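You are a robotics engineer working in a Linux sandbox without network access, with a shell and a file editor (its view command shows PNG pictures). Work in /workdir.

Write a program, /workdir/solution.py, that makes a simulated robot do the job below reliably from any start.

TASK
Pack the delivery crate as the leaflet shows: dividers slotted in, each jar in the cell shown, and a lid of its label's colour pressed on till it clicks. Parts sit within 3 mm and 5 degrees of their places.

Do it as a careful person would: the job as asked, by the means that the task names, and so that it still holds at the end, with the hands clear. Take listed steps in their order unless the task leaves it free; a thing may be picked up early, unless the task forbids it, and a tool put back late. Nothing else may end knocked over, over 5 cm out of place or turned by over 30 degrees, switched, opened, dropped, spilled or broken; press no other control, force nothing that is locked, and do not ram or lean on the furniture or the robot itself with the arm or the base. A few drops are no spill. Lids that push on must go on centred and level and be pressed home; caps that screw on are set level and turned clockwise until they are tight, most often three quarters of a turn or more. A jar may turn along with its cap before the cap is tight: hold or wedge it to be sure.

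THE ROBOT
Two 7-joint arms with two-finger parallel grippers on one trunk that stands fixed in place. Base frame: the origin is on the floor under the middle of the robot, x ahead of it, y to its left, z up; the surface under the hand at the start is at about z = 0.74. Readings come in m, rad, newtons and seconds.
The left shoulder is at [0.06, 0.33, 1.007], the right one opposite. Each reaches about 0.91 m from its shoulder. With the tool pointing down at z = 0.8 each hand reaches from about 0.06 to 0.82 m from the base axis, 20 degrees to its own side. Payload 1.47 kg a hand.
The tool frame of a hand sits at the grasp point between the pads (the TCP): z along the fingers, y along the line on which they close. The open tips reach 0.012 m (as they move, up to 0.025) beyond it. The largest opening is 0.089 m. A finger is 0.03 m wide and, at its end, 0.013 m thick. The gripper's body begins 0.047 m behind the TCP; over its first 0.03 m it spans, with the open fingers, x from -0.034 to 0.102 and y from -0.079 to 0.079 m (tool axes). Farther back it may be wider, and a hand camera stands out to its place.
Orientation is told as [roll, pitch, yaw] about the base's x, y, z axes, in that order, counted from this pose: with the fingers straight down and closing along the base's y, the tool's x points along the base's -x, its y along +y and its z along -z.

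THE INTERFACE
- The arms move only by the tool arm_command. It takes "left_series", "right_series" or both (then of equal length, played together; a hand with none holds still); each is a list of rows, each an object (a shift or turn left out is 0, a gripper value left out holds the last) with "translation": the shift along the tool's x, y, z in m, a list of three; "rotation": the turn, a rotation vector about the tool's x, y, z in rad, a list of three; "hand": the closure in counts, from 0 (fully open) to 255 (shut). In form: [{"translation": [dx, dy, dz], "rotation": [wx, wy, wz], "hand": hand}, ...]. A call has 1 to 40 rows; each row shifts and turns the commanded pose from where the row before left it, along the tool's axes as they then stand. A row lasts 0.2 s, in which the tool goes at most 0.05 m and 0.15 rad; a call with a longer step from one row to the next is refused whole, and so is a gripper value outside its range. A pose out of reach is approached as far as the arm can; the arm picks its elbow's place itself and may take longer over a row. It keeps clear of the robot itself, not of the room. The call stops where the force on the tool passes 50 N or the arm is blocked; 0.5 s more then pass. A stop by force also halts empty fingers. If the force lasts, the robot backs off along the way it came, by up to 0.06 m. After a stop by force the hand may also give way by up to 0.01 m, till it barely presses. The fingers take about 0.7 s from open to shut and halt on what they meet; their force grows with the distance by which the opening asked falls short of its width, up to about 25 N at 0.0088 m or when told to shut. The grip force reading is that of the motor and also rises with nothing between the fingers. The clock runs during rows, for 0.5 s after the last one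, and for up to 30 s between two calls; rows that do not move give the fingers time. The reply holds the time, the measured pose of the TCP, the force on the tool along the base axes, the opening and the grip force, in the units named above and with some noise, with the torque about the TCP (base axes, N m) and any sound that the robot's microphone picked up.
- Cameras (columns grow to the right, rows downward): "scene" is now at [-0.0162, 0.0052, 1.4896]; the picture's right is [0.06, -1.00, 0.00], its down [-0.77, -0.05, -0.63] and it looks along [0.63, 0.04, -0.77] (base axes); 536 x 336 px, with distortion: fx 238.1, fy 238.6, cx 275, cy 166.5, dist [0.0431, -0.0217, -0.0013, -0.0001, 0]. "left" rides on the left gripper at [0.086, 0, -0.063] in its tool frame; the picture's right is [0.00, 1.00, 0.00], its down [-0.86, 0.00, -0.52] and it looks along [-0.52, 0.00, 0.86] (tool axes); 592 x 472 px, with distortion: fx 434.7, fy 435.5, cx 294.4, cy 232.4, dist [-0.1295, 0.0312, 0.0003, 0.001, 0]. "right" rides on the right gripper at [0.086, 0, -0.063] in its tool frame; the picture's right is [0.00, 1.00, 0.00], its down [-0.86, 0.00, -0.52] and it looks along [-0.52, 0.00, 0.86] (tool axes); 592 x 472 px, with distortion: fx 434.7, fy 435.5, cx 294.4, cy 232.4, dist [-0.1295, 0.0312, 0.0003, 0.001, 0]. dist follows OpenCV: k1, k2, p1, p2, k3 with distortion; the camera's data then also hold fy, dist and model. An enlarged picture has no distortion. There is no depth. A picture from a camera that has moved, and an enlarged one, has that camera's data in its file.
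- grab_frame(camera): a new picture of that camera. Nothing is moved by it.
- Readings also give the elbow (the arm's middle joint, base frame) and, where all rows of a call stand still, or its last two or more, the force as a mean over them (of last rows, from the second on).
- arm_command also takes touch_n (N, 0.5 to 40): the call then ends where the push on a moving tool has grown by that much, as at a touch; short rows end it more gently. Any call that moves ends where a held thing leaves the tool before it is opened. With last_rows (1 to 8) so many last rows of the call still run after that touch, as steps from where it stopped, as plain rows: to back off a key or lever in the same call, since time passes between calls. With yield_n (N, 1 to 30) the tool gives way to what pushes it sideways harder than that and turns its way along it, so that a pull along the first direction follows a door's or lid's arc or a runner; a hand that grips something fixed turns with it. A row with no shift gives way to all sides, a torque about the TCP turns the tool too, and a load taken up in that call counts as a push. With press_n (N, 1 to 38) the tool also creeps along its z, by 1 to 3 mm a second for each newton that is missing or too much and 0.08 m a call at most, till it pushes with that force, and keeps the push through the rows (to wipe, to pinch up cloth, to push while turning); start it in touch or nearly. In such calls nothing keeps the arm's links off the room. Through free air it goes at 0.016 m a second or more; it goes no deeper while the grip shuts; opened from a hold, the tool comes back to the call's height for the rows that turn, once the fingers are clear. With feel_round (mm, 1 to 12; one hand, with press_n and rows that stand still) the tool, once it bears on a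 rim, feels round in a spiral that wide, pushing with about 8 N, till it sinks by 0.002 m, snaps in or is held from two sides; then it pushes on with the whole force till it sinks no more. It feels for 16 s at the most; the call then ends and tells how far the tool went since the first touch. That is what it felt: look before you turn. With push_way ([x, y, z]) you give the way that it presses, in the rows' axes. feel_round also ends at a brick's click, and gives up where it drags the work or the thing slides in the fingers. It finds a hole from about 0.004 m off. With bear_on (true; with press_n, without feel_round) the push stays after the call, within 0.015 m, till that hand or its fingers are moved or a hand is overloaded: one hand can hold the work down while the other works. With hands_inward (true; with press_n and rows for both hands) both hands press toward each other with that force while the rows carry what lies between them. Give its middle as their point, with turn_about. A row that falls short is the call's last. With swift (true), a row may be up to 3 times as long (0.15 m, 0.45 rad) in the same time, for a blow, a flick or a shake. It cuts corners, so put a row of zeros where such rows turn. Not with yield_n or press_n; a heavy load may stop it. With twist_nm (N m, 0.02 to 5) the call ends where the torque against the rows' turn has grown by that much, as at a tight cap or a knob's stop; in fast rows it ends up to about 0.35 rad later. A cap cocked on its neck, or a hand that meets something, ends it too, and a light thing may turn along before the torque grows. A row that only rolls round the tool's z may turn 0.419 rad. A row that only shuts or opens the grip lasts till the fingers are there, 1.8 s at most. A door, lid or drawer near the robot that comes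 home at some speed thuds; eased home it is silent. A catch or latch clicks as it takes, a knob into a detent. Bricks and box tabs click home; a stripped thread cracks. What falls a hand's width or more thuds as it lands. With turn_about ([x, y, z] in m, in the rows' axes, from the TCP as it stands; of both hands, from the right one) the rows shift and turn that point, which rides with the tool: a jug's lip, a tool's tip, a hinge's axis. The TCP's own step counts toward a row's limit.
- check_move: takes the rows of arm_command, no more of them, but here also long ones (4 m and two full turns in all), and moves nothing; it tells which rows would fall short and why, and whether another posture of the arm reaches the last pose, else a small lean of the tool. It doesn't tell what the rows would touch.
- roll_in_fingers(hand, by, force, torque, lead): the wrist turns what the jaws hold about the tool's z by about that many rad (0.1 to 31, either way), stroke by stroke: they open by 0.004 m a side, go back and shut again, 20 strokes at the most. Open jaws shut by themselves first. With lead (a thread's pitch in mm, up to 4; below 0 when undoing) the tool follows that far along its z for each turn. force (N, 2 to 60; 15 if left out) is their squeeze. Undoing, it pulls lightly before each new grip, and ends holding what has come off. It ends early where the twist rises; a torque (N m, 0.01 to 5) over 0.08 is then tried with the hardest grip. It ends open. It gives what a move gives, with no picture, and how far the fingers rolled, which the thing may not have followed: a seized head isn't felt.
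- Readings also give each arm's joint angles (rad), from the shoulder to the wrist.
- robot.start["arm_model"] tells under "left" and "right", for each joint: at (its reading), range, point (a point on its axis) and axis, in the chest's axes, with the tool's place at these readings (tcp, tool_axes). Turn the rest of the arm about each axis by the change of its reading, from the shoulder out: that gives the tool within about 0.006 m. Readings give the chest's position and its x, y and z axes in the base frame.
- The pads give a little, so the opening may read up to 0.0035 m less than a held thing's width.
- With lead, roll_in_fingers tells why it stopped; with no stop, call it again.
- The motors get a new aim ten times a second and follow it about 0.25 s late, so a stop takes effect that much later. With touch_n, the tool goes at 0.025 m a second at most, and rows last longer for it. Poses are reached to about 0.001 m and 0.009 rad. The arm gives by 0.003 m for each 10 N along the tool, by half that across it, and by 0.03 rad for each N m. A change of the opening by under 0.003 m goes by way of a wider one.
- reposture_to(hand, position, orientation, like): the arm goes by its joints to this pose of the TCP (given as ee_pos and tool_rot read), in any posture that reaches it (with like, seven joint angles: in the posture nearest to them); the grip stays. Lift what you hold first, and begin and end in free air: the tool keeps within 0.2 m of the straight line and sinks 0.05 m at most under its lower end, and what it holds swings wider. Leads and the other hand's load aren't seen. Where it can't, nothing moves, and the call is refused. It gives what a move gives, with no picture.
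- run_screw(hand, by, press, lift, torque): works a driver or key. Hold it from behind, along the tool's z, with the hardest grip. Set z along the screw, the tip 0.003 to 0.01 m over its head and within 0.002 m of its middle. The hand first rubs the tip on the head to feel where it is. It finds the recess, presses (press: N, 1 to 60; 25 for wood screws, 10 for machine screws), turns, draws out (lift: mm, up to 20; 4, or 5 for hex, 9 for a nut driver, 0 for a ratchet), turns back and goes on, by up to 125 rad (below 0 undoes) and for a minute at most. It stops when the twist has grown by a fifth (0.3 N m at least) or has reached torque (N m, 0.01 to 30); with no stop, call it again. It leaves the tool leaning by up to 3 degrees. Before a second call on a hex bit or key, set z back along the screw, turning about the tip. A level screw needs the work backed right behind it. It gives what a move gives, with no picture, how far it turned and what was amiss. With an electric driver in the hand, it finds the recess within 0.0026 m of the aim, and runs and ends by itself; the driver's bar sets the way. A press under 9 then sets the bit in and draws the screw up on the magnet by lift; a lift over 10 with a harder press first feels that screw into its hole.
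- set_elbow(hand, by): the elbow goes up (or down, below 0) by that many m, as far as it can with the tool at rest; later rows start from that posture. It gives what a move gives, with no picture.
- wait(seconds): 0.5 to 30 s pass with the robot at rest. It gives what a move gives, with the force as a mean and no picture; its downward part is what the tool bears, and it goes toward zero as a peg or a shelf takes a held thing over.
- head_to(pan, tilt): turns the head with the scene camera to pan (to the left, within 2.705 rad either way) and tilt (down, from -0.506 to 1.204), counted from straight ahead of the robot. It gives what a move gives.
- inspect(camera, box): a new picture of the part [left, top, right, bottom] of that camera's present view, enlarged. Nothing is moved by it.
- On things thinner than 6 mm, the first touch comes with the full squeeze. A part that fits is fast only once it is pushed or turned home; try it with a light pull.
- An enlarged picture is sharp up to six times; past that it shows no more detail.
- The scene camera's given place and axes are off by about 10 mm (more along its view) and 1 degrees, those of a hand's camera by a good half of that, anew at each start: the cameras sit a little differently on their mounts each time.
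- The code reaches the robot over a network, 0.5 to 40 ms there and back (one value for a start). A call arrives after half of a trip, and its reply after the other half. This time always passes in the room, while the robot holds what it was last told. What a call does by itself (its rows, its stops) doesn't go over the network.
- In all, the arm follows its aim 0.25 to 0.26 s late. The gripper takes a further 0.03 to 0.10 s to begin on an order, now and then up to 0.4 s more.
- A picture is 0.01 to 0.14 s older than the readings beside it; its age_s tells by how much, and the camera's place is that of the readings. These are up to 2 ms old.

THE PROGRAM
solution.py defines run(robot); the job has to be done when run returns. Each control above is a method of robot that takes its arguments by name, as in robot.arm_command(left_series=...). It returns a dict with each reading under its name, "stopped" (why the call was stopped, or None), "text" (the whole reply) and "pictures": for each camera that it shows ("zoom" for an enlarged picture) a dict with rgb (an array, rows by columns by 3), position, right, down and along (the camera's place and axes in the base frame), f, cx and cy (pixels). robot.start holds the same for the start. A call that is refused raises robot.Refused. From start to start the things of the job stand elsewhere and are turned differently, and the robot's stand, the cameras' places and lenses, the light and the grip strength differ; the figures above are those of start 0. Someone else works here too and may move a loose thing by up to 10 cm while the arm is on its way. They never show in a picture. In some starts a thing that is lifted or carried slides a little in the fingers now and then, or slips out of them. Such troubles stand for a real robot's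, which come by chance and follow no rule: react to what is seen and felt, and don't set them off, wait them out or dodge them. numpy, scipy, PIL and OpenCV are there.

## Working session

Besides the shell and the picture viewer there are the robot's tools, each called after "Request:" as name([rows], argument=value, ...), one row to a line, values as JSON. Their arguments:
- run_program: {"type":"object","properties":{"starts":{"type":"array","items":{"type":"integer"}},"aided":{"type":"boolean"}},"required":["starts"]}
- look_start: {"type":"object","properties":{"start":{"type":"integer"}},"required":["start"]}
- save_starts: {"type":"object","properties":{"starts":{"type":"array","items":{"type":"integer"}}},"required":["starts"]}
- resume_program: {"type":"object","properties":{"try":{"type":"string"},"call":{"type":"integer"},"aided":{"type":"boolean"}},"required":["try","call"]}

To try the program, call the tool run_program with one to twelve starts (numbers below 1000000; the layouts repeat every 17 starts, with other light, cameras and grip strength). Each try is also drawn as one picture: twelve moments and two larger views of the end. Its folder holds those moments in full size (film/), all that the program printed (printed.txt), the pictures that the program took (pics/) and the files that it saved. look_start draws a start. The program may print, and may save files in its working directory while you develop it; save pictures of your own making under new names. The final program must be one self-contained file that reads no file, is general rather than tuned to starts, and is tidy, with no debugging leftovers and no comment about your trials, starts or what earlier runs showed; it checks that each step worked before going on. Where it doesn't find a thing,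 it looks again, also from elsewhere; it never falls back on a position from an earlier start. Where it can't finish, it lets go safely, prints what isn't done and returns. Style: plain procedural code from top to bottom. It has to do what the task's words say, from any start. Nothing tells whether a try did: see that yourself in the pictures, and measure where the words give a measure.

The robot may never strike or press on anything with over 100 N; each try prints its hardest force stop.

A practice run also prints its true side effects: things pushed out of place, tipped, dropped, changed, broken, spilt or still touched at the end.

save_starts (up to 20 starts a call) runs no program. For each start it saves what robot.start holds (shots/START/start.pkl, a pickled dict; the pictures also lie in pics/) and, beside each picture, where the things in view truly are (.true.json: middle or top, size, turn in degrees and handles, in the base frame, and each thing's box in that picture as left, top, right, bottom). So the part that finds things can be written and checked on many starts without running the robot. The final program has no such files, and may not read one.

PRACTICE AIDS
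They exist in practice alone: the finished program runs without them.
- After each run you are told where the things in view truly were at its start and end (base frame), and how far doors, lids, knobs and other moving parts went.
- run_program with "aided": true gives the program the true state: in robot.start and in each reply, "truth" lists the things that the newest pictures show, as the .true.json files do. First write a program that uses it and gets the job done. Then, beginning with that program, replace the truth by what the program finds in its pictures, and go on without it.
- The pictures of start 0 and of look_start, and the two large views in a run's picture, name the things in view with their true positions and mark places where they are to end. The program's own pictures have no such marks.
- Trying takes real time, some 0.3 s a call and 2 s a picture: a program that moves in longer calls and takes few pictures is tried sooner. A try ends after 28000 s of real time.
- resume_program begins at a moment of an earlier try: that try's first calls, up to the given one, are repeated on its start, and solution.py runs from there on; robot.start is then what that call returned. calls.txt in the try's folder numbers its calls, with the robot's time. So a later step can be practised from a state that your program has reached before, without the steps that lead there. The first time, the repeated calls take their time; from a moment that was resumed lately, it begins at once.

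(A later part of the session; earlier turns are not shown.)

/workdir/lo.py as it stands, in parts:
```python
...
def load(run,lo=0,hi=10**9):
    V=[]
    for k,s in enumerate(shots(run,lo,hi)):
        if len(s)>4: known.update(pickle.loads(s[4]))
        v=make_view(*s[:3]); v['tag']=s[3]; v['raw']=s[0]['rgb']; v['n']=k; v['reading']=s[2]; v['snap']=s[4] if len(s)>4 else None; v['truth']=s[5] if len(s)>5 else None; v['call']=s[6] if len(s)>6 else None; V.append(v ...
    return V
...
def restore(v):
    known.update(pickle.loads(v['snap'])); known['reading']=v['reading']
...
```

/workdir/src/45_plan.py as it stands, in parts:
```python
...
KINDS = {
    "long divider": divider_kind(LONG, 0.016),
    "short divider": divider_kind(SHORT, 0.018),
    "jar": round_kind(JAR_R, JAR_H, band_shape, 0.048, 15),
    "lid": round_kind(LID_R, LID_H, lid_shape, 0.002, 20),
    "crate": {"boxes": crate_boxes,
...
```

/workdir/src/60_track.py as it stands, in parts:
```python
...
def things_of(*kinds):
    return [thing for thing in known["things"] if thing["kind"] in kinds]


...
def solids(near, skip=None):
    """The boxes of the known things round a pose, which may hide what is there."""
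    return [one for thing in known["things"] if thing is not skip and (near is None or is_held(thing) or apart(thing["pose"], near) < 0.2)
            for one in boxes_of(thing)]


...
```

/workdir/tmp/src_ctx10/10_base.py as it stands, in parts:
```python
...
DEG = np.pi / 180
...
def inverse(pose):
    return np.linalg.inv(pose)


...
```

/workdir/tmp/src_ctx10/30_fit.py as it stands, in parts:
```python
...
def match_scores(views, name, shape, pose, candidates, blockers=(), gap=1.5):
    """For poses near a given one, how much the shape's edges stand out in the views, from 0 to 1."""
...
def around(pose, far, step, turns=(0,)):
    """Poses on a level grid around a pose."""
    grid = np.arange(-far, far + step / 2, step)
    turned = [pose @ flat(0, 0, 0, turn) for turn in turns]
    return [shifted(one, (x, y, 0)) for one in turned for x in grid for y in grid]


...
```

```bash
cd /workdir && cat runs/022_start14/printed.txt | wc -c; free -m; ls runs/022_start14/pics | tail -3; cat > t70.py <<'E'
exec(open("lo.py").read())
import resource
v=load('021_start355',81,81)[0]; restore(v)
rack=things_of('rack')[0]; waiting=things_of('short divider')
print(resource.getrusage(0).ru_maxrss/1e3); t=time.time()
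moves = [pose @ inverse(rack["pose"]) for pose in around(rack["pose"], 0.11, 0.002, np.arange(-6, 7, 3) * DEG)]
scores = sum(match_scores([v], "any", KINDS[thing["kind"]]["shape"], thing["pose"], moves @ thing["pose"], solids(thing["pose"], thing), 1.0) for thing in waiting)
print(len(moves),resource.getrusage(0).ru_maxrss/1e3,time.time()-t)
E
python3 t70.py; grep -c "rack moved" runs/0*/log.txt | grep -v ":0"; grep -h "rack moved" runs/0*/log.txt | head; sed -n 1,76p src/40_find.py; sed -n 120,226p src/40_find.py
```

```text
0
               total        used        free      shared  buff/cache   available
Mem:            3987         323        3262          13         636        3663
Swap:              0           0           0
071_left.png
088_zoom.json
088_zoom.png
107.292
61605 824.144 16.884235382080078
runs/016_start8/log.txt:1
runs/020_start175/log.txt:2
runs/022_start0/log.txt:1
runs/022_start11/log.txt:1
runs/022_start13/log.txt:2
runs/022_start15/log.txt:1
runs/022_start16/log.txt:1
runs/022_start3/log.txt:2
runs/022_start5/log.txt:2
runs/022_start9/log.txt:1
 556.6 #244   rack moved? [ 0.  0.  0. -0. -0.  0.] 0.82827175
 333.8 #127   rack moved? [ 0.  0.  0. -0. -0.  0.] 0.7907706
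 767.6 #283   rack moved? [-80.02  33.03  -0.01   0.02   0.    -3.  ] 0.7492459
 687.2 #278   rack moved? [-28.  10.   0.  -0.  -0.  -0.] 0.8289746
 610.8 #243   rack moved? [-10.   2.   0.  -0.  -0.  -0.] 0.7904933
 172.8 #67   rack moved? [ 0.  0. -0.  0. -0. -0.] 0.84363633
 431.1 #160   rack moved? [-4.  0. -0.  0. -0.  0.] 0.7185842
 373.5 #159   rack moved? [ 0.  0.  0. -0.  0. -0.] 0.782205
 773.1 #279   rack moved? [-20. -14.   0.  -0.  -0.   0.] 0.66117793
 381.4 #147   rack moved? [ 0.  0. -0. -0. -0. -0.] 0.7689167
# ---------------------------------------------------------------- finding things

def best_overlays(image, grid, yaws, pattern, z):
    """A few distinct level poses at which a pattern, a function of a thing's own x and y, agrees best with an image of a grid."""
    cell = grid[0, 1, 0] - grid[0, 0, 0]
    u, v = np.meshgrid(*[np.arange(-85, 86) * cell] * 2)
    found, kept = [], []
    for yaw in yaws * DEG:
        kernel = pattern(u * np.cos(yaw) + v * np.sin(yaw), v * np.cos(yaw) - u * np.sin(yaw)).astype(np.float32)
        score = cv2.filter2D(image, -1, kernel, borderType=cv2.BORDER_CONSTANT)
        row, column = np.unravel_index(score.argmax(), score.shape)
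        found.append((score.max(), flat(*grid[row, column, :2], z, yaw)))
    for _, pose in sorted(found, key=lambda entry: -entry[0]):
        if all(apart(pose, other) > 0.012 or abs(wrap(yaw_of(pose) - yaw_of(other), np.pi)) > 7 * DEG for other in kept):
            kept.append(pose)
    return kept[:4]


def best_fitting(view, name, shape, guesses, far, spread, gap):
    """Of the fits near some guessed poses, the one with the greatest share of edges, and that share."""
    tries = []
    for guess in guesses:
        pose = best_match([view], name, shape, guess, around(guess, far, 0.0015, np.arange(-3, 3.1, 1) * DEG), gap=gap)
        pose, shares = refit([view], name, shape, pose, spread, reaches=(2.5 * gap, 2, 1.5))
        tries.append((pose, shares[0]))
    return max(tries, key=lambda one: one[1])


def find_crate(view):
    """The crate's pose up to half a turn, from its bright rim, and the share of its edges that fit."""
    def rim(x, y):
        return np.abs(np.minimum(CRATE_L / 2 - np.abs(x), CRATE_W / 2 - np.abs(y)) - 0.0035) < 0.0035

    best = (None, -1)
    # To a camera that is not yet set right the table may seem higher or lower than it is.
    for z in TABLE + np.array([0, -0.02, 0.02, -0.04, 0.04]):
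        grid = level_grid((0.2, -0.5), (0.95, 0.5), 0.002, z + CRATE_H)
        pixels = project(view, grid)
        warm = sample(view["rgb"][..., 0] - view["rgb"][..., 2], pixels).clip(0)
        ridge = np.tanh(4 * (warm / (cv2.GaussianBlur(warm, (0, 0), 4) + 0.3 * warm.mean()) - 0.8)) * in_picture(view, pixels)
        guesses = best_overlays(ridge - cv2.GaussianBlur(ridge, (0, 0), 5), grid, np.arange(-180, 0, 2), rim, z)
        best = max(best, best_fitting(view, "wood", crate_shape, guesses, 0.009, [0.01, 0.01, 0.01, 0.02, 0.02, 0.03], 1.5), key=lambda one: one[1])
        if best[1] > 0.85:
            break
    pose, share = best
    sight = pose[:3, 3] - eye_of(view)[:3, 3]
    return flat(*(pose[:3, 3] + sight * (TABLE - pose[2, 3]) / sight[2]), yaw_of(pose)), share


def find_tray(view, hand):
    """The pose of the pale tray on a hand's side, and the share of its edges that fit."""
    def border(x, y):
        depth = np.minimum(TRAY_L / 2 - np.abs(x), TRAY_W / 2 - np.abs(y))
        return np.sign(depth) * (np.abs(depth) < 0.015)

    grid = level_grid((0.2, min(0, SIDE[hand] * 0.7)), (0.95, max(0, SIDE[hand] * 0.7)), 0.003, TABLE + TRAY_H)
    pixels = project(view, grid)
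    red, _, blue = np.moveaxis(sample(view["rgb"], pixels), -1, 0)
    pale = np.tanh(blue / np.percentile(blue, 80)) * np.clip(blue / (red + 0.01), 0, 0.7) * in_picture(view, pixels)
    guesses = best_overlays(pale, grid, np.arange(-30, 31, 1.5), border, TABLE)
    return best_fitting(view, "glass", tray_shape, guesses[:2], 0.016, ON_TABLE, 1.5)


def match_crate(view, crate, far):
    """The crate's pose as one uncalibrated view shows it, no farther off than given, and the share of its edges that fit."""
    sight, best = unit(view["pose"][:3, 3] - crate[:3, 3]), (crate, 0)
    for nearer in sorted(np.arange(-2 * far / 3, 2 * far / 3 + 0.003, 0.006) * (2.2 if view["camera"] == "scene" else 1), key=abs):
        pose = shifted(crate, nearer * sight)
        pose = best_match([view], "wood", crate_shape, pose, around(pose, far, 0.003, np.arange(-3, 3.1, 1.5) * DEG), gap=2.5)
        pose = best_match([view], "wood", crate_shape, pose, around(pose, 0.008, 0.001, (-0.7 * DEG, 0, 0.7 * DEG)), gap=1.2)
        pose, shares = refit([view], "wood", crate_shape, pose, [0.005, 0.005, 0.005, 0.012, 0.012, 0.02], reaches=(4, 3, 2, 1.5))
        best = max(best, (pose, shares[0]), key=lambda one: one[1])
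        if best[1] > 0.94:
            break
    return best

    best = 0.0
    for view in views:
        pixels, eye = project(view, spots), eye_of(view)[:3, 3]
        seen = in_picture(view, pixels) & ~hidden(spots, eye, hands_in(view))
        if seen.any() and unit(eye - crate[:3, 3] + CRATE_W / 2 * crate[:3, 1]) @ crate[:3, 1] < -0.1:
            best = max(best, sample(channel(view, "red"), pixels[seen]).mean())
    return best


def rack_places(rack):
    """The dividers' kinds and poses in the rack, from the long one's pose."""
    return [("short divider" if k else "long divider", rack @ frame((0, k * RACK_PITCH, 0))) for k in range(4)]


def rack_shape(eye):
    places, edges = rack_places(np.eye(4)), []
    for kind, pose in places:
        part = KINDS[kind]["shape"](eye - pose[:3, 3])
        part[:, :3] += pose[:3, 3]
        others = [one for other, at in places if at is not pose for one in KINDS[other]["boxes"](at)]
        edges.append(part[(part[:, 2] > 0.016) & ~hidden(part[:, :3], eye, others)])
    return np.vstack(edges)


def find_rack(view):
    """The long divider's pose in the full rack and the share of the dividers' edges that fit."""
    def outline(x, y):
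        depth = np.maximum(np.minimum(LONG / 2 - np.abs(x), np.minimum(y + 0.02, 0.012 - y)),
                           np.minimum(SHORT / 2 - np.abs(x), np.minimum(y, 3 * RACK_PITCH + 0.012 - y)))
        return (depth > 0) - 0.7 * ((depth <= 0) & (depth > -0.012))

    grid = level_grid((0.3, -0.5), (1.0, 0.5), 0.003, TABLE + RACK_FLOOR + HIGH - 0.01)
    pixels = project(view, grid)
    board = sample(channel(view, "board"), pixels) * in_picture(view, pixels)
    guesses = best_overlays(board, grid, np.arange(-135, -44, 3), outline, TABLE + RACK_FLOOR)
    return best_fitting(view, "any", rack_shape, guesses, 0.012, [0.005, 0.005, 0.001, 0.003, 0.003, 0.02], 1.0)


def round_scores(view, kind, places, blockers):
    """How well the outline of a standing jar or lid shows at each place, by colour."""
    eye = eye_of(view)
    middles = places + UP * ROUND[kind]["seen"]
    way = eye[:3, 3] - middles
    seen = in_picture(view, project(view, middles), 12)
    seen[seen] = ~hidden(middles[seen], eye[:3, 3], hands_in(view) + list(blockers))
    if kind == "jar":
        seen &= np.hypot(way[:, 0], way[:, 1]) > 0.25 * way[:, 2] + JAR_R
    edges = ROUND[kind]["shape"](np.array([0.15, 0, 0.2]))[::3]
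    pairs = np.stack([edges[:, :3] + side * 0.0035 * edges[:, 6:9] for side in (1, -1)])
    facing = unit(way[seen] * (1, 1, 0))[:, None, None]
    pixels = project(view, places[seen, None, None] + pairs[..., :1] * facing + pairs[..., 1:2] * np.cross(UP, facing) + pairs[..., 2:] * UP)
    scores = np.zeros((len(COLOURS), len(places)))
    for row, colour in zip(scores, COLOURS):
        inside, outside = np.moveaxis(sample(channel(view, colour), pixels), 1, 0)
        clear = np.tanh(np.minimum(inside - outside, 3 * inside - 0.06) / (0.04 + 0.5 * inside.clip(0)))
        # A label's lettering does not count against it.
        row[seen] = np.sort(clear.clip(0 if kind == "jar" else -1), 1)[:, :int(0.7 * len(edges))].mean(1)
    return scores


def find_round(views, kind, z, blockers):
    """The jars or lids that the views show standing at a level, as (colour, pose), clearest first."""
    grid = level_grid((0.33, -0.7), (1.03, 0.7), 0.003, z)
    maps = np.max([round_scores(view, kind, grid.reshape(-1, 3), blockers) for view in views], 0).reshape(-1, *grid.shape[:2])
    found = []
    for colour, row, column in np.argwhere((maps == ndimage.maximum_filter(maps, (1, 9, 9))) & (maps > ROUND[kind]["least"])):
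        found.append((maps[colour, row, column], COLOURS[colour], frame(grid[row, column])))
    kept = []
    for _, colour, pose in sorted(found, key=lambda entry: -entry[0]):
        if all(apart(pose, other) > 0.045 for _, other in kept):
            log('  found', kind, colour, '%.2f' % _, six(pose)[:2])  #dev
            kept.append((colour, pose))
    return kept


def find_plan(view):
    """The colours of the leaflet's eight discs, back row first and from the left, and the leaflet's pose; or None."""
    discs = []
    for colour, level in zip(COLOURS, (0.25, 0.21, 0.11, 0.11)):
        mask = cv2.morphologyEx((channel(view, colour) > level).astype(np.uint8), cv2.MORPH_OPEN, np.ones((3, 3)))
        _, _, stats, middles = cv2.connectedComponentsWithStats(mask)
        discs += [(area, colour, middle) for (_, _, wide, high, area), middle in zip(stats[1:], middles[1:])
                  if area > 30 and 0.6 < area / (wide * high) < 0.92 and 0.6 < wide / high < 1.7]
    discs = sorted(discs, key=lambda disc: -disc[0])[:24]
    middles, areas = np.array([disc[2] for disc in discs]), np.array([disc[0] for disc in discs])
    lattice = np.array([(column, row) for row in range(2) for column in range(4)], float)
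    for a, b, c in itertools.permutations(range(len(discs)), 3):
        along, down = (middles[b] - middles[a]) / 3, middles[c] - middles[a]
        pitch = np.linalg.norm(along)
        if along[0] < 0.8 * pitch or down[1] < 0.5 * pitch or np.linalg.norm(down) > 1.3 * pitch:
            continue
        gaps = np.linalg.norm((middles[a] + lattice @ [along, down])[:, None] - middles, axis=2)
        chosen = gaps.argmin(1)
        if gaps.min(1).max() < 0.2 * pitch and areas[chosen].min() > max(0.6 * areas[chosen].max(), 0.25 * pitch ** 2):
            return [discs[k][1] for k in chosen], leaflet_at(view, middles[chosen])
    return None


def leaflet_at(view, discs):
    """The leaflet's pose, with z up its leaning sheet, from the pixels of its plan's discs."""
    rows = [on_level(view, pixels, TABLE + 0.002 + (PLAN_UP + up * PLAN_PITCH) * np.cos(LEAFLET_LEAN))
            for pixels, up in ((discs[:4], 0.5), (discs[4:], -0.5))]
    along = sum(row[3] - row[0] for row in rows)
    axes = rot(UP * np.arctan2(along[1], along[0])) @ rot((-LEAFLET_LEAN, 0, 0))
    return frame(np.mean(rows, (0, 1)), axes) @ frame((-PLAN_ASIDE, 0, -PLAN_UP))
```

```bash
cd /workdir && ls && wc -l src/*.py && cat src/10_base.py src/20_pictures.py src/30_fit.py
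```

```text
__pycache__
build.sh
chk.py
dev.py
ds.py
ds2.py
ds3.py
e1.py
e2.py
e3.py
e4.py
e5.py
ed.py
ev.py
ev2.py
kin.py
lg.sh
lib0.py
lo.py
main.py
main_div1.py
main_drop.py
main_lid.py
main_old2.py
main_stuck.py
main_x.py
mk.sh
mont.py
off.py
pics
runs
sh2.py
shots
show.py
solution.py
src
start0
t1.py
t10.py
t11.py
t12.py
t13.py
t14.py
t15.py
t16.py
t17.py
t18.py
t19.py
t2.py
t20.py
t21.py
t22.py
t23.py
t24.py
t25.py
t26.py
t27.py
t28.py
t29.py
t3.py
t30.py
t31.py
t32.py
t33.py
t34.py
t35.py
t36.py
t37.py
t38.py
t39.py
t4.py
t40.py
t41.py
t42.py
t43.py
t44.py
t45.py
t46.py
t47.py
t48.py
t49.py
t5.py
t50.py
t51.py
t52.py
t53.py
t54.py
t55.py
t56.py
t57.py
t58.py
t59.py
t6.py
t60.py
t61.py
t62.py
t63.py
t64.py
t65.py
t66.py
t67.py
t68.py
t69.py
t7.py
t70.py
t8.py
t9.py
tmp
tx.sh
   147 src/10_base.py
   133 src/20_pictures.py
   146 src/30_fit.py
   140 src/35_shapes.py
   226 src/40_find.py
   317 src/45_plan.py
   180 src/50_motion.py
   177 src/60_track.py
   111 src/62_stray.py
   155 src/65_survey.py
   232 src/70_take.py
   122 src/75_put.py
   139 src/80_run.py
  2225 total
"""Pack the delivery crate as its leaflet shows: dividers, then row by row the jars and their lids."""
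import functools
import itertools

import cv2
import numpy as np
from scipy import ndimage, optimize, spatial
from scipy.spatial.transform import Rotation

# Sizes in metres. Every part has its origin in the middle of its foot, x along its length and z up.
TABLE = 0.74
TRAY_L, TRAY_W, TRAY_H, TRAY_FLOOR = 0.33, 0.27, 0.014, 0.004
CRATE_L, CRATE_W, CRATE_H, CRATE_FLOOR = 0.292, 0.152, 0.038, 0.008
WALL, LINER, LINER_H, SLOT, PITCH = 0.005, 0.004, 0.036, 0.0076, 0.070
LONG, SHORT, THICK, HIGH, NOTCH = 0.280, 0.140, 0.006, 0.042, 0.0215
RACK_FLOOR, RACK_PITCH, RAIL_ASIDE, RAIL_H = 0.006, 0.036, 0.045, 0.014
JAR_R, JAR_H, BAND_LOW, BAND_HIGH = 0.026, 0.078, 0.0305, 0.0605
NECK_R, NECK_Z, RIM_R, RIM_Z = 0.0237, 0.064, 0.0226, 0.0762
LID_R, LID_H, LID_SEAT = 0.0275, 0.014, 0.067
LEAFLET_W, LEAFLET_H, LEAFLET_LEAN = 0.42, 0.297, 0.51
PLAN_ASIDE, PLAN_UP, PLAN_PITCH = 0.101, 0.042, 0.032

RISE = 0.11  # at this height over the table a thing is clear of the tops of all others
ROOM = 0.008  # a hand that keeps this far from other things is well clear of them
ON_TABLE = [0.003, 0.003, 1e-5, 1e-5, 1e-5, 0.02]  # how freely a fit may shift and turn a thing that stands on the table
JAMMED = 1.5  # a lid that pulls the hand down with more newtons than this is not free
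WIDE_OPEN = 0.089
MEETING = (0.52, 0.0, 0.95)  # where the hands pass a part to each other
CAMERA_AT, CAMERA_TIP = np.array([0.0862, 0.0, -0.063]), 0.5431  # a hand camera's place in its tool frame
ELBOW_UP = [-0.67, -0.59, 0.0, 2.34, 0.0, 1.4, -2.24]  # a parked arm's joints, far from their limits

CAMERAS = ("left", "right", "scene")
COLOURS = ("red", "yellow", "green", "blue")
WOOD = {"scene": (1.68, 1, 0.39), "left": (1.66, 1, 0.44), "right": (1.6, 1, 0.47)}  # the crate's colour without a cast
DIVIDERS = ("long divider", "short divider")
SIDE = {"left": 1.0, "right": -1.0}
SHOULDER = {hand: np.array([0.06, side * 0.33, 1.007]) for hand, side in SIDE.items()}
OTHER = {"left": "right", "right": "left"}
DOWN = np.diag([-1.0, 1.0, -1.0])
UP = np.array([0.0, 0.0, 1.0])
DEG = np.pi / 180

# What the program knows: the last readings, the cameras' mounting errors and the things' poses.
known = {}


class Trouble(Exception):
    """A step did not work out."""


class Stuck(Trouble):
    """An arm could not follow its rows."""


# ---------------------------------------------------------------- poses

def rot(vector):
    return cv2.Rodrigues(np.asarray(vector, float))[0]


def rotvec(matrix):
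    return Rotation.from_matrix(matrix).as_rotvec()


def frame(place=(0, 0, 0), axes=np.eye(3)):
    pose = np.eye(4)
    pose[:3, :3], pose[:3, 3] = axes, place
    return pose


def flat(x, y, z, yaw=0.0):
    return frame((x, y, z), rot(UP * yaw))


def nudge(six):
    return frame(six[:3], rot(six[3:6]))


def shifted(pose, by):
    return frame(by) @ pose


def apply(pose, points):
    return np.asarray(points, float) @ pose[:3, :3].T + pose[:3, 3]


def inverse(pose):
    return np.linalg.inv(pose)


def yaw_of(pose):
    return np.arctan2(pose[1, 0], pose[0, 0])


def tilt_of(pose):
    return np.arccos(np.clip(pose[2, 2], -1, 1))


def wrap(angle, period=2 * np.pi):
    return (angle + period / 2) % period - period / 2


def heading(angle):
    return np.array([np.cos(angle), np.sin(angle), 0.0])


def unit(vectors):
    return vectors / np.maximum(np.linalg.norm(vectors, axis=-1, keepdims=True), 1e-12)


def upright(pose):
    return flat(*pose[:3, 3], yaw_of(pose))


def level_grid(low, high, cell, z):
    """The points of a level grid between two corners, by row and column."""
    return np.stack(np.meshgrid(np.arange(low[0], high[0], cell), np.arange(low[1], high[1], cell), [z]), -1)[:, :, 0]


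def apart(a, b):
    """The level distance between two poses."""
    return np.linalg.norm(a[:2, 3] - b[:2, 3])


def count_near(pose, others):
    return sum(apart(pose, other) < 0.03 for other in others)


def box(pose, low, high):
    """A box between two corners given in a pose's axes, as its middle's pose and half sizes."""
    low, high = np.array(low, float), np.array(high, float)
    return pose @ frame((low + high) / 2), np.abs(high - low) / 2


def beam(a, b, half):
    """A square box from one point to another."""
    along = unit(b - a)
    aside = unit(np.cross(along, (0.01, 0.02, 1)))
    return frame((a + b) / 2, np.c_[along, aside, np.cross(along, aside)]), np.array([np.linalg.norm(b - a) / 2 + half, half, half])


def points_in(boxes, step):
    """Points that fill the boxes to their corners."""
    grids = [np.meshgrid(*[np.linspace(-h, h, int(2 * h / step) + 2) for h in half]) for _, half in boxes]
    return np.vstack([apply(pose, np.reshape(grid, (3, -1)).T) for (pose, _), grid in zip(boxes, grids)])


# ---------------------------------------------------------------- pictures

def make_view(picture, camera, reading):
    """A picture with its camera's data and the hands' poses at that moment."""
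    u, _, vt = np.linalg.svd(np.array([picture["right"], picture["down"], picture["along"]]).T)
    view = {"camera": camera, "pose": frame(picture["position"], u @ vt),
            "rgb": cv2.GaussianBlur(((picture["rgb"] / 255) ** 2 * known["balance"][camera]).astype(np.float32), (0, 0), 0.7),
            "focal": np.array([picture["f"], picture.get("fy", picture["f"])]),
            "centre": np.array([picture["cx"], picture["cy"]]),
            "dist": np.array(picture.get("dist", np.zeros(5)), float),
            "tools": {hand: tool_in(reading, hand) for hand in SIDE},
            "widths": {hand: reading[hand + "_width"] for hand in SIDE},
            "elbows": {hand: np.array(reading[hand + "_elbow"]) for hand in SIDE}}
    if camera in SIDE:
        # A hand camera's data are finer than the tool's readings, and tell those readings' offset.
        tool = view["pose"] @ inverse(frame(CAMERA_AT, rot((0, -CAMERA_TIP, 0)) @ rot(UP * np.pi / 2)))
        read = view["tools"][camera]
        known["offset"][camera] += 0.3 * np.r_[tool[:3, 3] - read[:3, 3], rotvec(tool[:3, :3] @ read[:3, :3].T)]
        view["tools"][camera] = tool
    return view


def tool_in(reading, hand):
    offset = known["offset"][hand]
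    axes = rot(offset[3:]) @ Rotation.from_euler("xyz", reading[hand + "_tool_rot"]).as_matrix() @ DOWN
    return frame(reading[hand + "_ee_pos"] + offset[:3], axes)


def eye_of(view, mount=None):
    """The camera's pose, with its mounting error taken out."""
    return view["pose"] @ nudge(known["mount"][view["camera"]] if mount is None else mount)


def project(view, points, eye=None):
    q = apply(inverse(eye_of(view) if eye is None else eye), points)
    depth = np.maximum(q[..., 2], 1e-4)
    x, y = q[..., 0] / depth, q[..., 1] / depth
    k1, k2, p1, p2, _ = view["dist"]
    r = np.minimum(x * x + y * y, 2.0)
    gain = 1 + k1 * r + k2 * r * r
    bent = np.stack([x * gain + 2 * p1 * x * y + p2 * (r + 2 * x * x),
                     y * gain + 2 * p2 * x * y + p1 * (r + 2 * y * y)], -1)
    return bent * view["focal"] + view["centre"]


def on_level(view, pixels, z):
    """Where the pixels' rays meet the level z."""
    lens = np.array([[view["focal"][0], 0, view["centre"][0]], [0, view["focal"][1], view["centre"][1]], [0, 0, 1]])
    plain = cv2.undistortPoints(np.asarray(pixels, float).reshape(-1, 1, 2), lens, view["dist"]).reshape(-1, 2)
    eye = eye_of(view)
    rays = np.c_[plain, np.ones(len(plain))] @ eye[:3, :3].T
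    return eye[:3, 3] + rays * ((z - eye[2, 3]) / np.minimum(rays[:, 2], -1e-3))[:, None]


def in_picture(view, pixels, margin=3):
    rows, columns = view["rgb"].shape[:2]
    return ((pixels > margin) & (pixels < np.array([columns, rows]) - 1 - margin)).all(-1)


def sample(image, pixels):
    """The image's values at pixels given as an array of any shape."""
    spots = [pixels[..., 1], pixels[..., 0]]
    if image.ndim == 2:
        return ndimage.map_coordinates(image, spots, order=1, mode="nearest")
    return np.stack([sample(image[..., k], pixels) for k in range(image.shape[2])], -1)


def hidden(points, eye, boxes):
    """Which points lie behind one of the boxes, seen from the eye's place."""
    behind = np.zeros(len(points), bool)
    for pose, half in boxes:
        start = apply(inverse(pose), points)
        way = apply(inverse(pose), eye) - start
        way[np.abs(way) < 1e-9] = 1e-9
        a, b = (-half - start) / way, (half - start) / way
        behind |= np.maximum(np.minimum(a, b).max(1), 0) < np.minimum(np.maximum(a, b).min(1), 1)
    return behind


def finger_reach(width):
    """How far the finger tips stand beyond the TCP at an opening."""
    return np.interp(width, [0, 0.025, 0.05, 0.07, 0.089], [0.025, 0.025, 0.0225, 0.0185, 0.012])


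def hand_boxes(tool, width, grow=0.0, shut=None):
    """Body, camera, wrist, plug, fingers and knuckles of a hand, with the room that they sweep in shutting to a width."""
    shut = width if shut is None else shut
    tip, g = finger_reach(shut), np.full(3, grow)
    parts = [((-0.038, -0.079, -0.15), (0.038, 0.079, -0.047)), ((0.03, -0.045, -0.11), (0.105, 0.045, -0.047)),
             ((-0.055, -0.055, -0.29), (0.055, 0.055, -0.15)), ((-0.062, -0.03, -0.16), (-0.03, 0.03, -0.1))]
    for s in (-1, 1):
        parts.append(((-0.015, s * shut / 2, tip - 0.04), (0.015, s * (width / 2 + 0.013), tip)))
        parts.append(((-0.018, s * shut / 2, -0.06), (0.018, s * (width / 2 + 0.034), tip - 0.04)))
    return [box(tool, np.minimum(a, b) - g, np.maximum(a, b) + g) for a, b in parts]


def hands_in(view):
    """The boxes of the hands and arms that may cover something in a view."""
    boxes = []
    for hand in SIDE:
        tool, elbow = view["tools"][hand], view["elbows"][hand]
        parts = hand_boxes(tool, view["widths"][hand], 0.0015)
        arm = [beam(SHOULDER[hand], elbow, 0.07), beam(elbow, apply(tool, (0, 0, -0.27)), 0.06)]
        boxes += parts[4:] if hand == view["camera"] else parts + arm
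    return boxes


def channel(view, name):
    """An image in which the named kind of thing stands out. Its brightness is linear where edges must be exact."""
    if name not in view:
        light = view["rgb"].sum(-1) + 0.01
        r, g, b = np.moveaxis(np.sqrt(view["rgb"]), -1, 0)
        if name == "light":
            image = cv2.GaussianBlur(light, (0, 0), 3)
        elif name == "wood":
            image = 0.5 * light
        elif name == "any":
            image = view["rgb"] * np.array([0.8, 1.0, 1.4], np.float32)
        elif name == "glass":
            levels = np.log(view["rgb"] + 0.006)
            image = 0.15 * levels.mean(-1) - 0.3 * levels.std(-1)
        elif name == "board":
            image = np.clip(np.minimum(r - g - 1.1 * (g - b), 3.5 * (g - b) - (r - g)) / (r + g + b + 0.08) * 14, 0, 1)
        elif name.endswith(" tint"):
            image = {"red": r - g - 0.8 * np.abs(g - b), "yellow": np.minimum(g, r) - b - 0.5 * (r - g).clip(0),
                     "green": g - np.maximum(r, b), "blue": b - np.maximum(r, g)}[name.split()[0]] / (r + g + b + 0.08)
        else:
            image = {"red": 1.12 * r - g - 0.8 * np.abs(g - b), "yellow": 1.12 * np.minimum(g, r) - b - 0.5 * (r - g).clip(0),
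                     "green": 1.12 * g - np.maximum(r, b), "blue": 1.12 * b - np.maximum(r, g)}[name] / np.sqrt(np.median(light))
        view[name] = image
    return view[name]


# ---------------------------------------------------------------- fitting shapes to the edges in pictures
# A shape gives, for an eye's place in its own axes, the edge points that it shows, their
# tangents and the way into the face that they bound.

def line(a, b, inward, step=0.004, trim=0.001):
    a, b = np.array(a, float), np.array(b, float)
    length = np.linalg.norm(b - a)
    count = max(1, int(length / step))
    along = trim + (np.arange(count) + 0.5) / count * (length - 2 * trim)
    return np.c_[a + np.outer(along, unit(b - a)), np.tile(unit(b - a), (count, 1)), np.tile(inward, (count, 1))]


def edge_points(view, shape, pose, eye, blockers):
    """The shape's edge points that the view shows, with their pixels and inward normals."""
    edges = shape(apply(inverse(pose), eye[:3, 3]))
    points = apply(pose, edges[:, :3])
    pixels = project(view, points, eye)
    keep = in_picture(view, pixels)
    keep[keep] = ~hidden(points[keep], eye[:3, 3], hands_in(view) + list(blockers))
    edges, pixels = edges[keep], pixels[keep]
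    along = project(view, apply(pose, edges[:, :3] + 1e-4 * edges[:, 3:6]), eye) - pixels
    inward = project(view, apply(pose, edges[:, :3] + 1e-4 * edges[:, 6:9]), eye) - pixels
    normals = unit(along)[:, ::-1] * [1, -1]
    normals *= np.where((normals * inward).sum(1) < 0, -1, 1)[:, None]
    return edges[:, :3], pixels, normals


def rise(image, pixels, normals, gap):
    """How much the image rises along the normals; of an image with several layers, how much it changes."""
    change = sample(image, pixels + gap * normals) - sample(image, pixels - gap * normals)
    return change if image.ndim == 2 else np.linalg.norm(change, axis=-1)


def full_rise(view, name, pixels):
    """The rise that makes a clear edge at these pixels."""
    return 0.15 * sample(channel(view, "light"), pixels) if name in ("wood", "any") else np.full(pixels.shape[:-1], 0.05)


def nearest_edges(view, name, pixels, normals, reach):
    """For each point, the offset along its normal to the best edge within reach, and how clear that edge is."""
    offsets = np.arange(-reach - 1, reach + 1.01, 0.5)
    spots = pixels[:, None] + offsets[:, None] * normals[:, None]
    across = normals[:, None, ::-1] * [1, -1]
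    profile = sum(rise(channel(view, name), spots + k * across, normals[:, None], 0.7) for k in (-1, 0, 1)) / 3
    peak = (profile[:, 1:-1] >= profile[:, :-2]) & (profile[:, 1:-1] > profile[:, 2:])
    merit = np.where(peak, profile[:, 1:-1], 0) * np.exp(-0.5 * (offsets[1:-1] / (0.7 * reach)) ** 2)
    best, rows = merit.argmax(1) + 1, np.arange(len(pixels))
    a, b, c = profile[rows, best - 1], profile[rows, best], profile[rows, best + 1]
    fine = np.clip(0.5 * (a - c) / np.minimum(a - 2 * b + c, -1e-9), -0.5, 0.5)
    clear = np.clip(3 * b / full_rise(view, name, pixels) - 0.2, 0, 1)
    return offsets[best] + 0.5 * fine, np.where(merit.max(1) > 0, clear, 0)


def fit(sights, spread, reaches=(4, 2, 1.5), start=None):
    """Finds the numbers that lay shapes on the pictures' edges.

    A sight is (view, channel name, shape, place, blockers); place(numbers) gives the shape's and
    the camera's pose. spread tells how far from zero each number may be expected. Returns the
    numbers and, for each sight, the share of its points that lie on an edge.
    """
    spread = np.array(spread, float)
    x = np.zeros(len(spread)) if start is None else np.array(start, float)
    for reach in reaches:
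        found = []
        for view, name, shape, place, blockers in sights:
            points, pixels, normals = edge_points(view, shape, *place(x), blockers)
            offsets, clear = nearest_edges(view, name, pixels, normals, reach)
            found.append((points, pixels + offsets[:, None] * normals, normals, clear))

        def misses(numbers):
            parts = []
            for (view, _, _, place, _), (points, goals, normals, _) in zip(sights, found):
                pose, eye = place(numbers)
                parts.append(((project(view, apply(pose, points), eye) - goals) * normals).sum(1))
            return np.concatenate(parts)

        strength = np.concatenate([entry[3] for entry in found])
        miss = misses(x)
        change = np.array([(misses(x + step) - miss) / 1e-3 for step in np.diag(spread * 1e-3)]).T
        move = np.zeros(len(x))
        for scale in np.geomspace(reach, max(0.4, reach / 4), 6):
            weight = strength / (1 + ((miss + change @ move) / scale) ** 2) / 2
            move = np.linalg.solve(change.T @ (change * weight[:, None]) + np.eye(len(x)),
                                   -change.T @ (weight * miss) - x / spread)
        x = x + move * spread
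    good = (np.abs(misses(x)) < 1.0) & (strength > 0.1)
    ends = np.cumsum([len(entry[0]) for entry in found])[:-1]
    return x, [part.sum() / max(len(part), 12) for part in np.split(good, ends)]


def match_scores(views, name, shape, pose, candidates, blockers=(), gap=1.5):
    """For poses near a given one, how much the shape's edges stand out in the views, from 0 to 1."""
    candidates, total, count = np.array(candidates), 0, 0
    for view in views:
        eye = eye_of(view)
        points, _, normals = edge_points(view, shape, pose, eye, blockers)
        every = len(points) // 120 + 1
        points, normals = points[::every], normals[::every]
        pixels = project(view, np.einsum("kij,nj->kni", candidates[:, :3, :3], points) + candidates[:, None, :3, 3], eye)
        clear = np.tanh(rise(channel(view, name), pixels, normals, gap) / full_rise(view, name, pixels) / 1.5)
        total, count = total + (clear * in_picture(view, pixels)).sum(1), count + len(points)
    return total / max(count, 12)


def best_match(views, name, shape, pose, candidates, blockers=(), gap=1.5):
    """Of a pose and others near it, the one whose edges stand out most in the views."""
    candidates = [pose] + list(candidates)
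    return candidates[match_scores(views, name, shape, pose, candidates, blockers, gap).argmax()]


def around(pose, far, step, turns=(0,)):
    """Poses on a level grid around a pose."""
    grid = np.arange(-far, far + step / 2, step)
    turned = [pose @ flat(0, 0, 0, turn) for turn in turns]
    return [shifted(one, (x, y, 0)) for one in turned for x in grid for y in grid]


def refit(views, name, shape, pose, spread, blockers=(), reaches=(4, 2, 1.5), about=None):
    """A thing's pose fitted to the views, and each view's share of edge points.

    The spread is meant in the thing's own axes, or in those of the pose given as about.
    """
    about = pose if about is None else about
    eyes, within = [eye_of(view) for view in views], inverse(about) @ pose
    x, shares = fit([(view, name, shape, lambda x, eye=eye: (about @ nudge(x) @ within, eye), blockers)
                     for view, eye in zip(views, eyes)], spread, reaches)
    return about @ nudge(x) @ within, shares


def follow(views, name, shape, pose, spread, blockers, candidates, gap, about=None, starts=1, bonus=lambda pose: 0):
    """Fits a thing where it was, or from the best few candidate poses if its share of edges and its bonus are greater there."""
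    best = refit(views, name, shape, pose, spread, blockers, (3, 2, 1.5), about)
    bar, candidates = np.mean(best[1]) + bonus(best[0]) + 0.04, np.array(candidates)
    log('   stay', np.array(best[1]), '%.2f' % bonus(best[0])) if starts > 1 else None  #dev
    scores = match_scores(views, name, shape, pose, candidates, blockers, gap)
    for _ in range(starts):
        start = candidates[scores.argmax()]
        scores[(np.abs(candidates - start)[:, :3] < (0.06, 0.06, 0.06, 0.004)).all((1, 2))] = -1
        moved = refit(views, name, shape, start, spread, blockers, (2.5 * gap, 1.5 * gap, 2, 1.5), about)
        log('      cand', diff(moved[0], pose), np.array(moved[1]), '%.2f' % bonus(moved[0])) if starts > 1 and known.get('verbose') else None  #dev
        if np.mean(moved[1]) + bonus(moved[0]) > bar:
            log('   moved', diff(moved[0], best[0]), np.array(moved[1]), np.array(best[1]), '%.2f' % bonus(moved[0]))  #dev
            best, bar = moved, np.mean(moved[1]) + bonus(moved[0])
    return best
```

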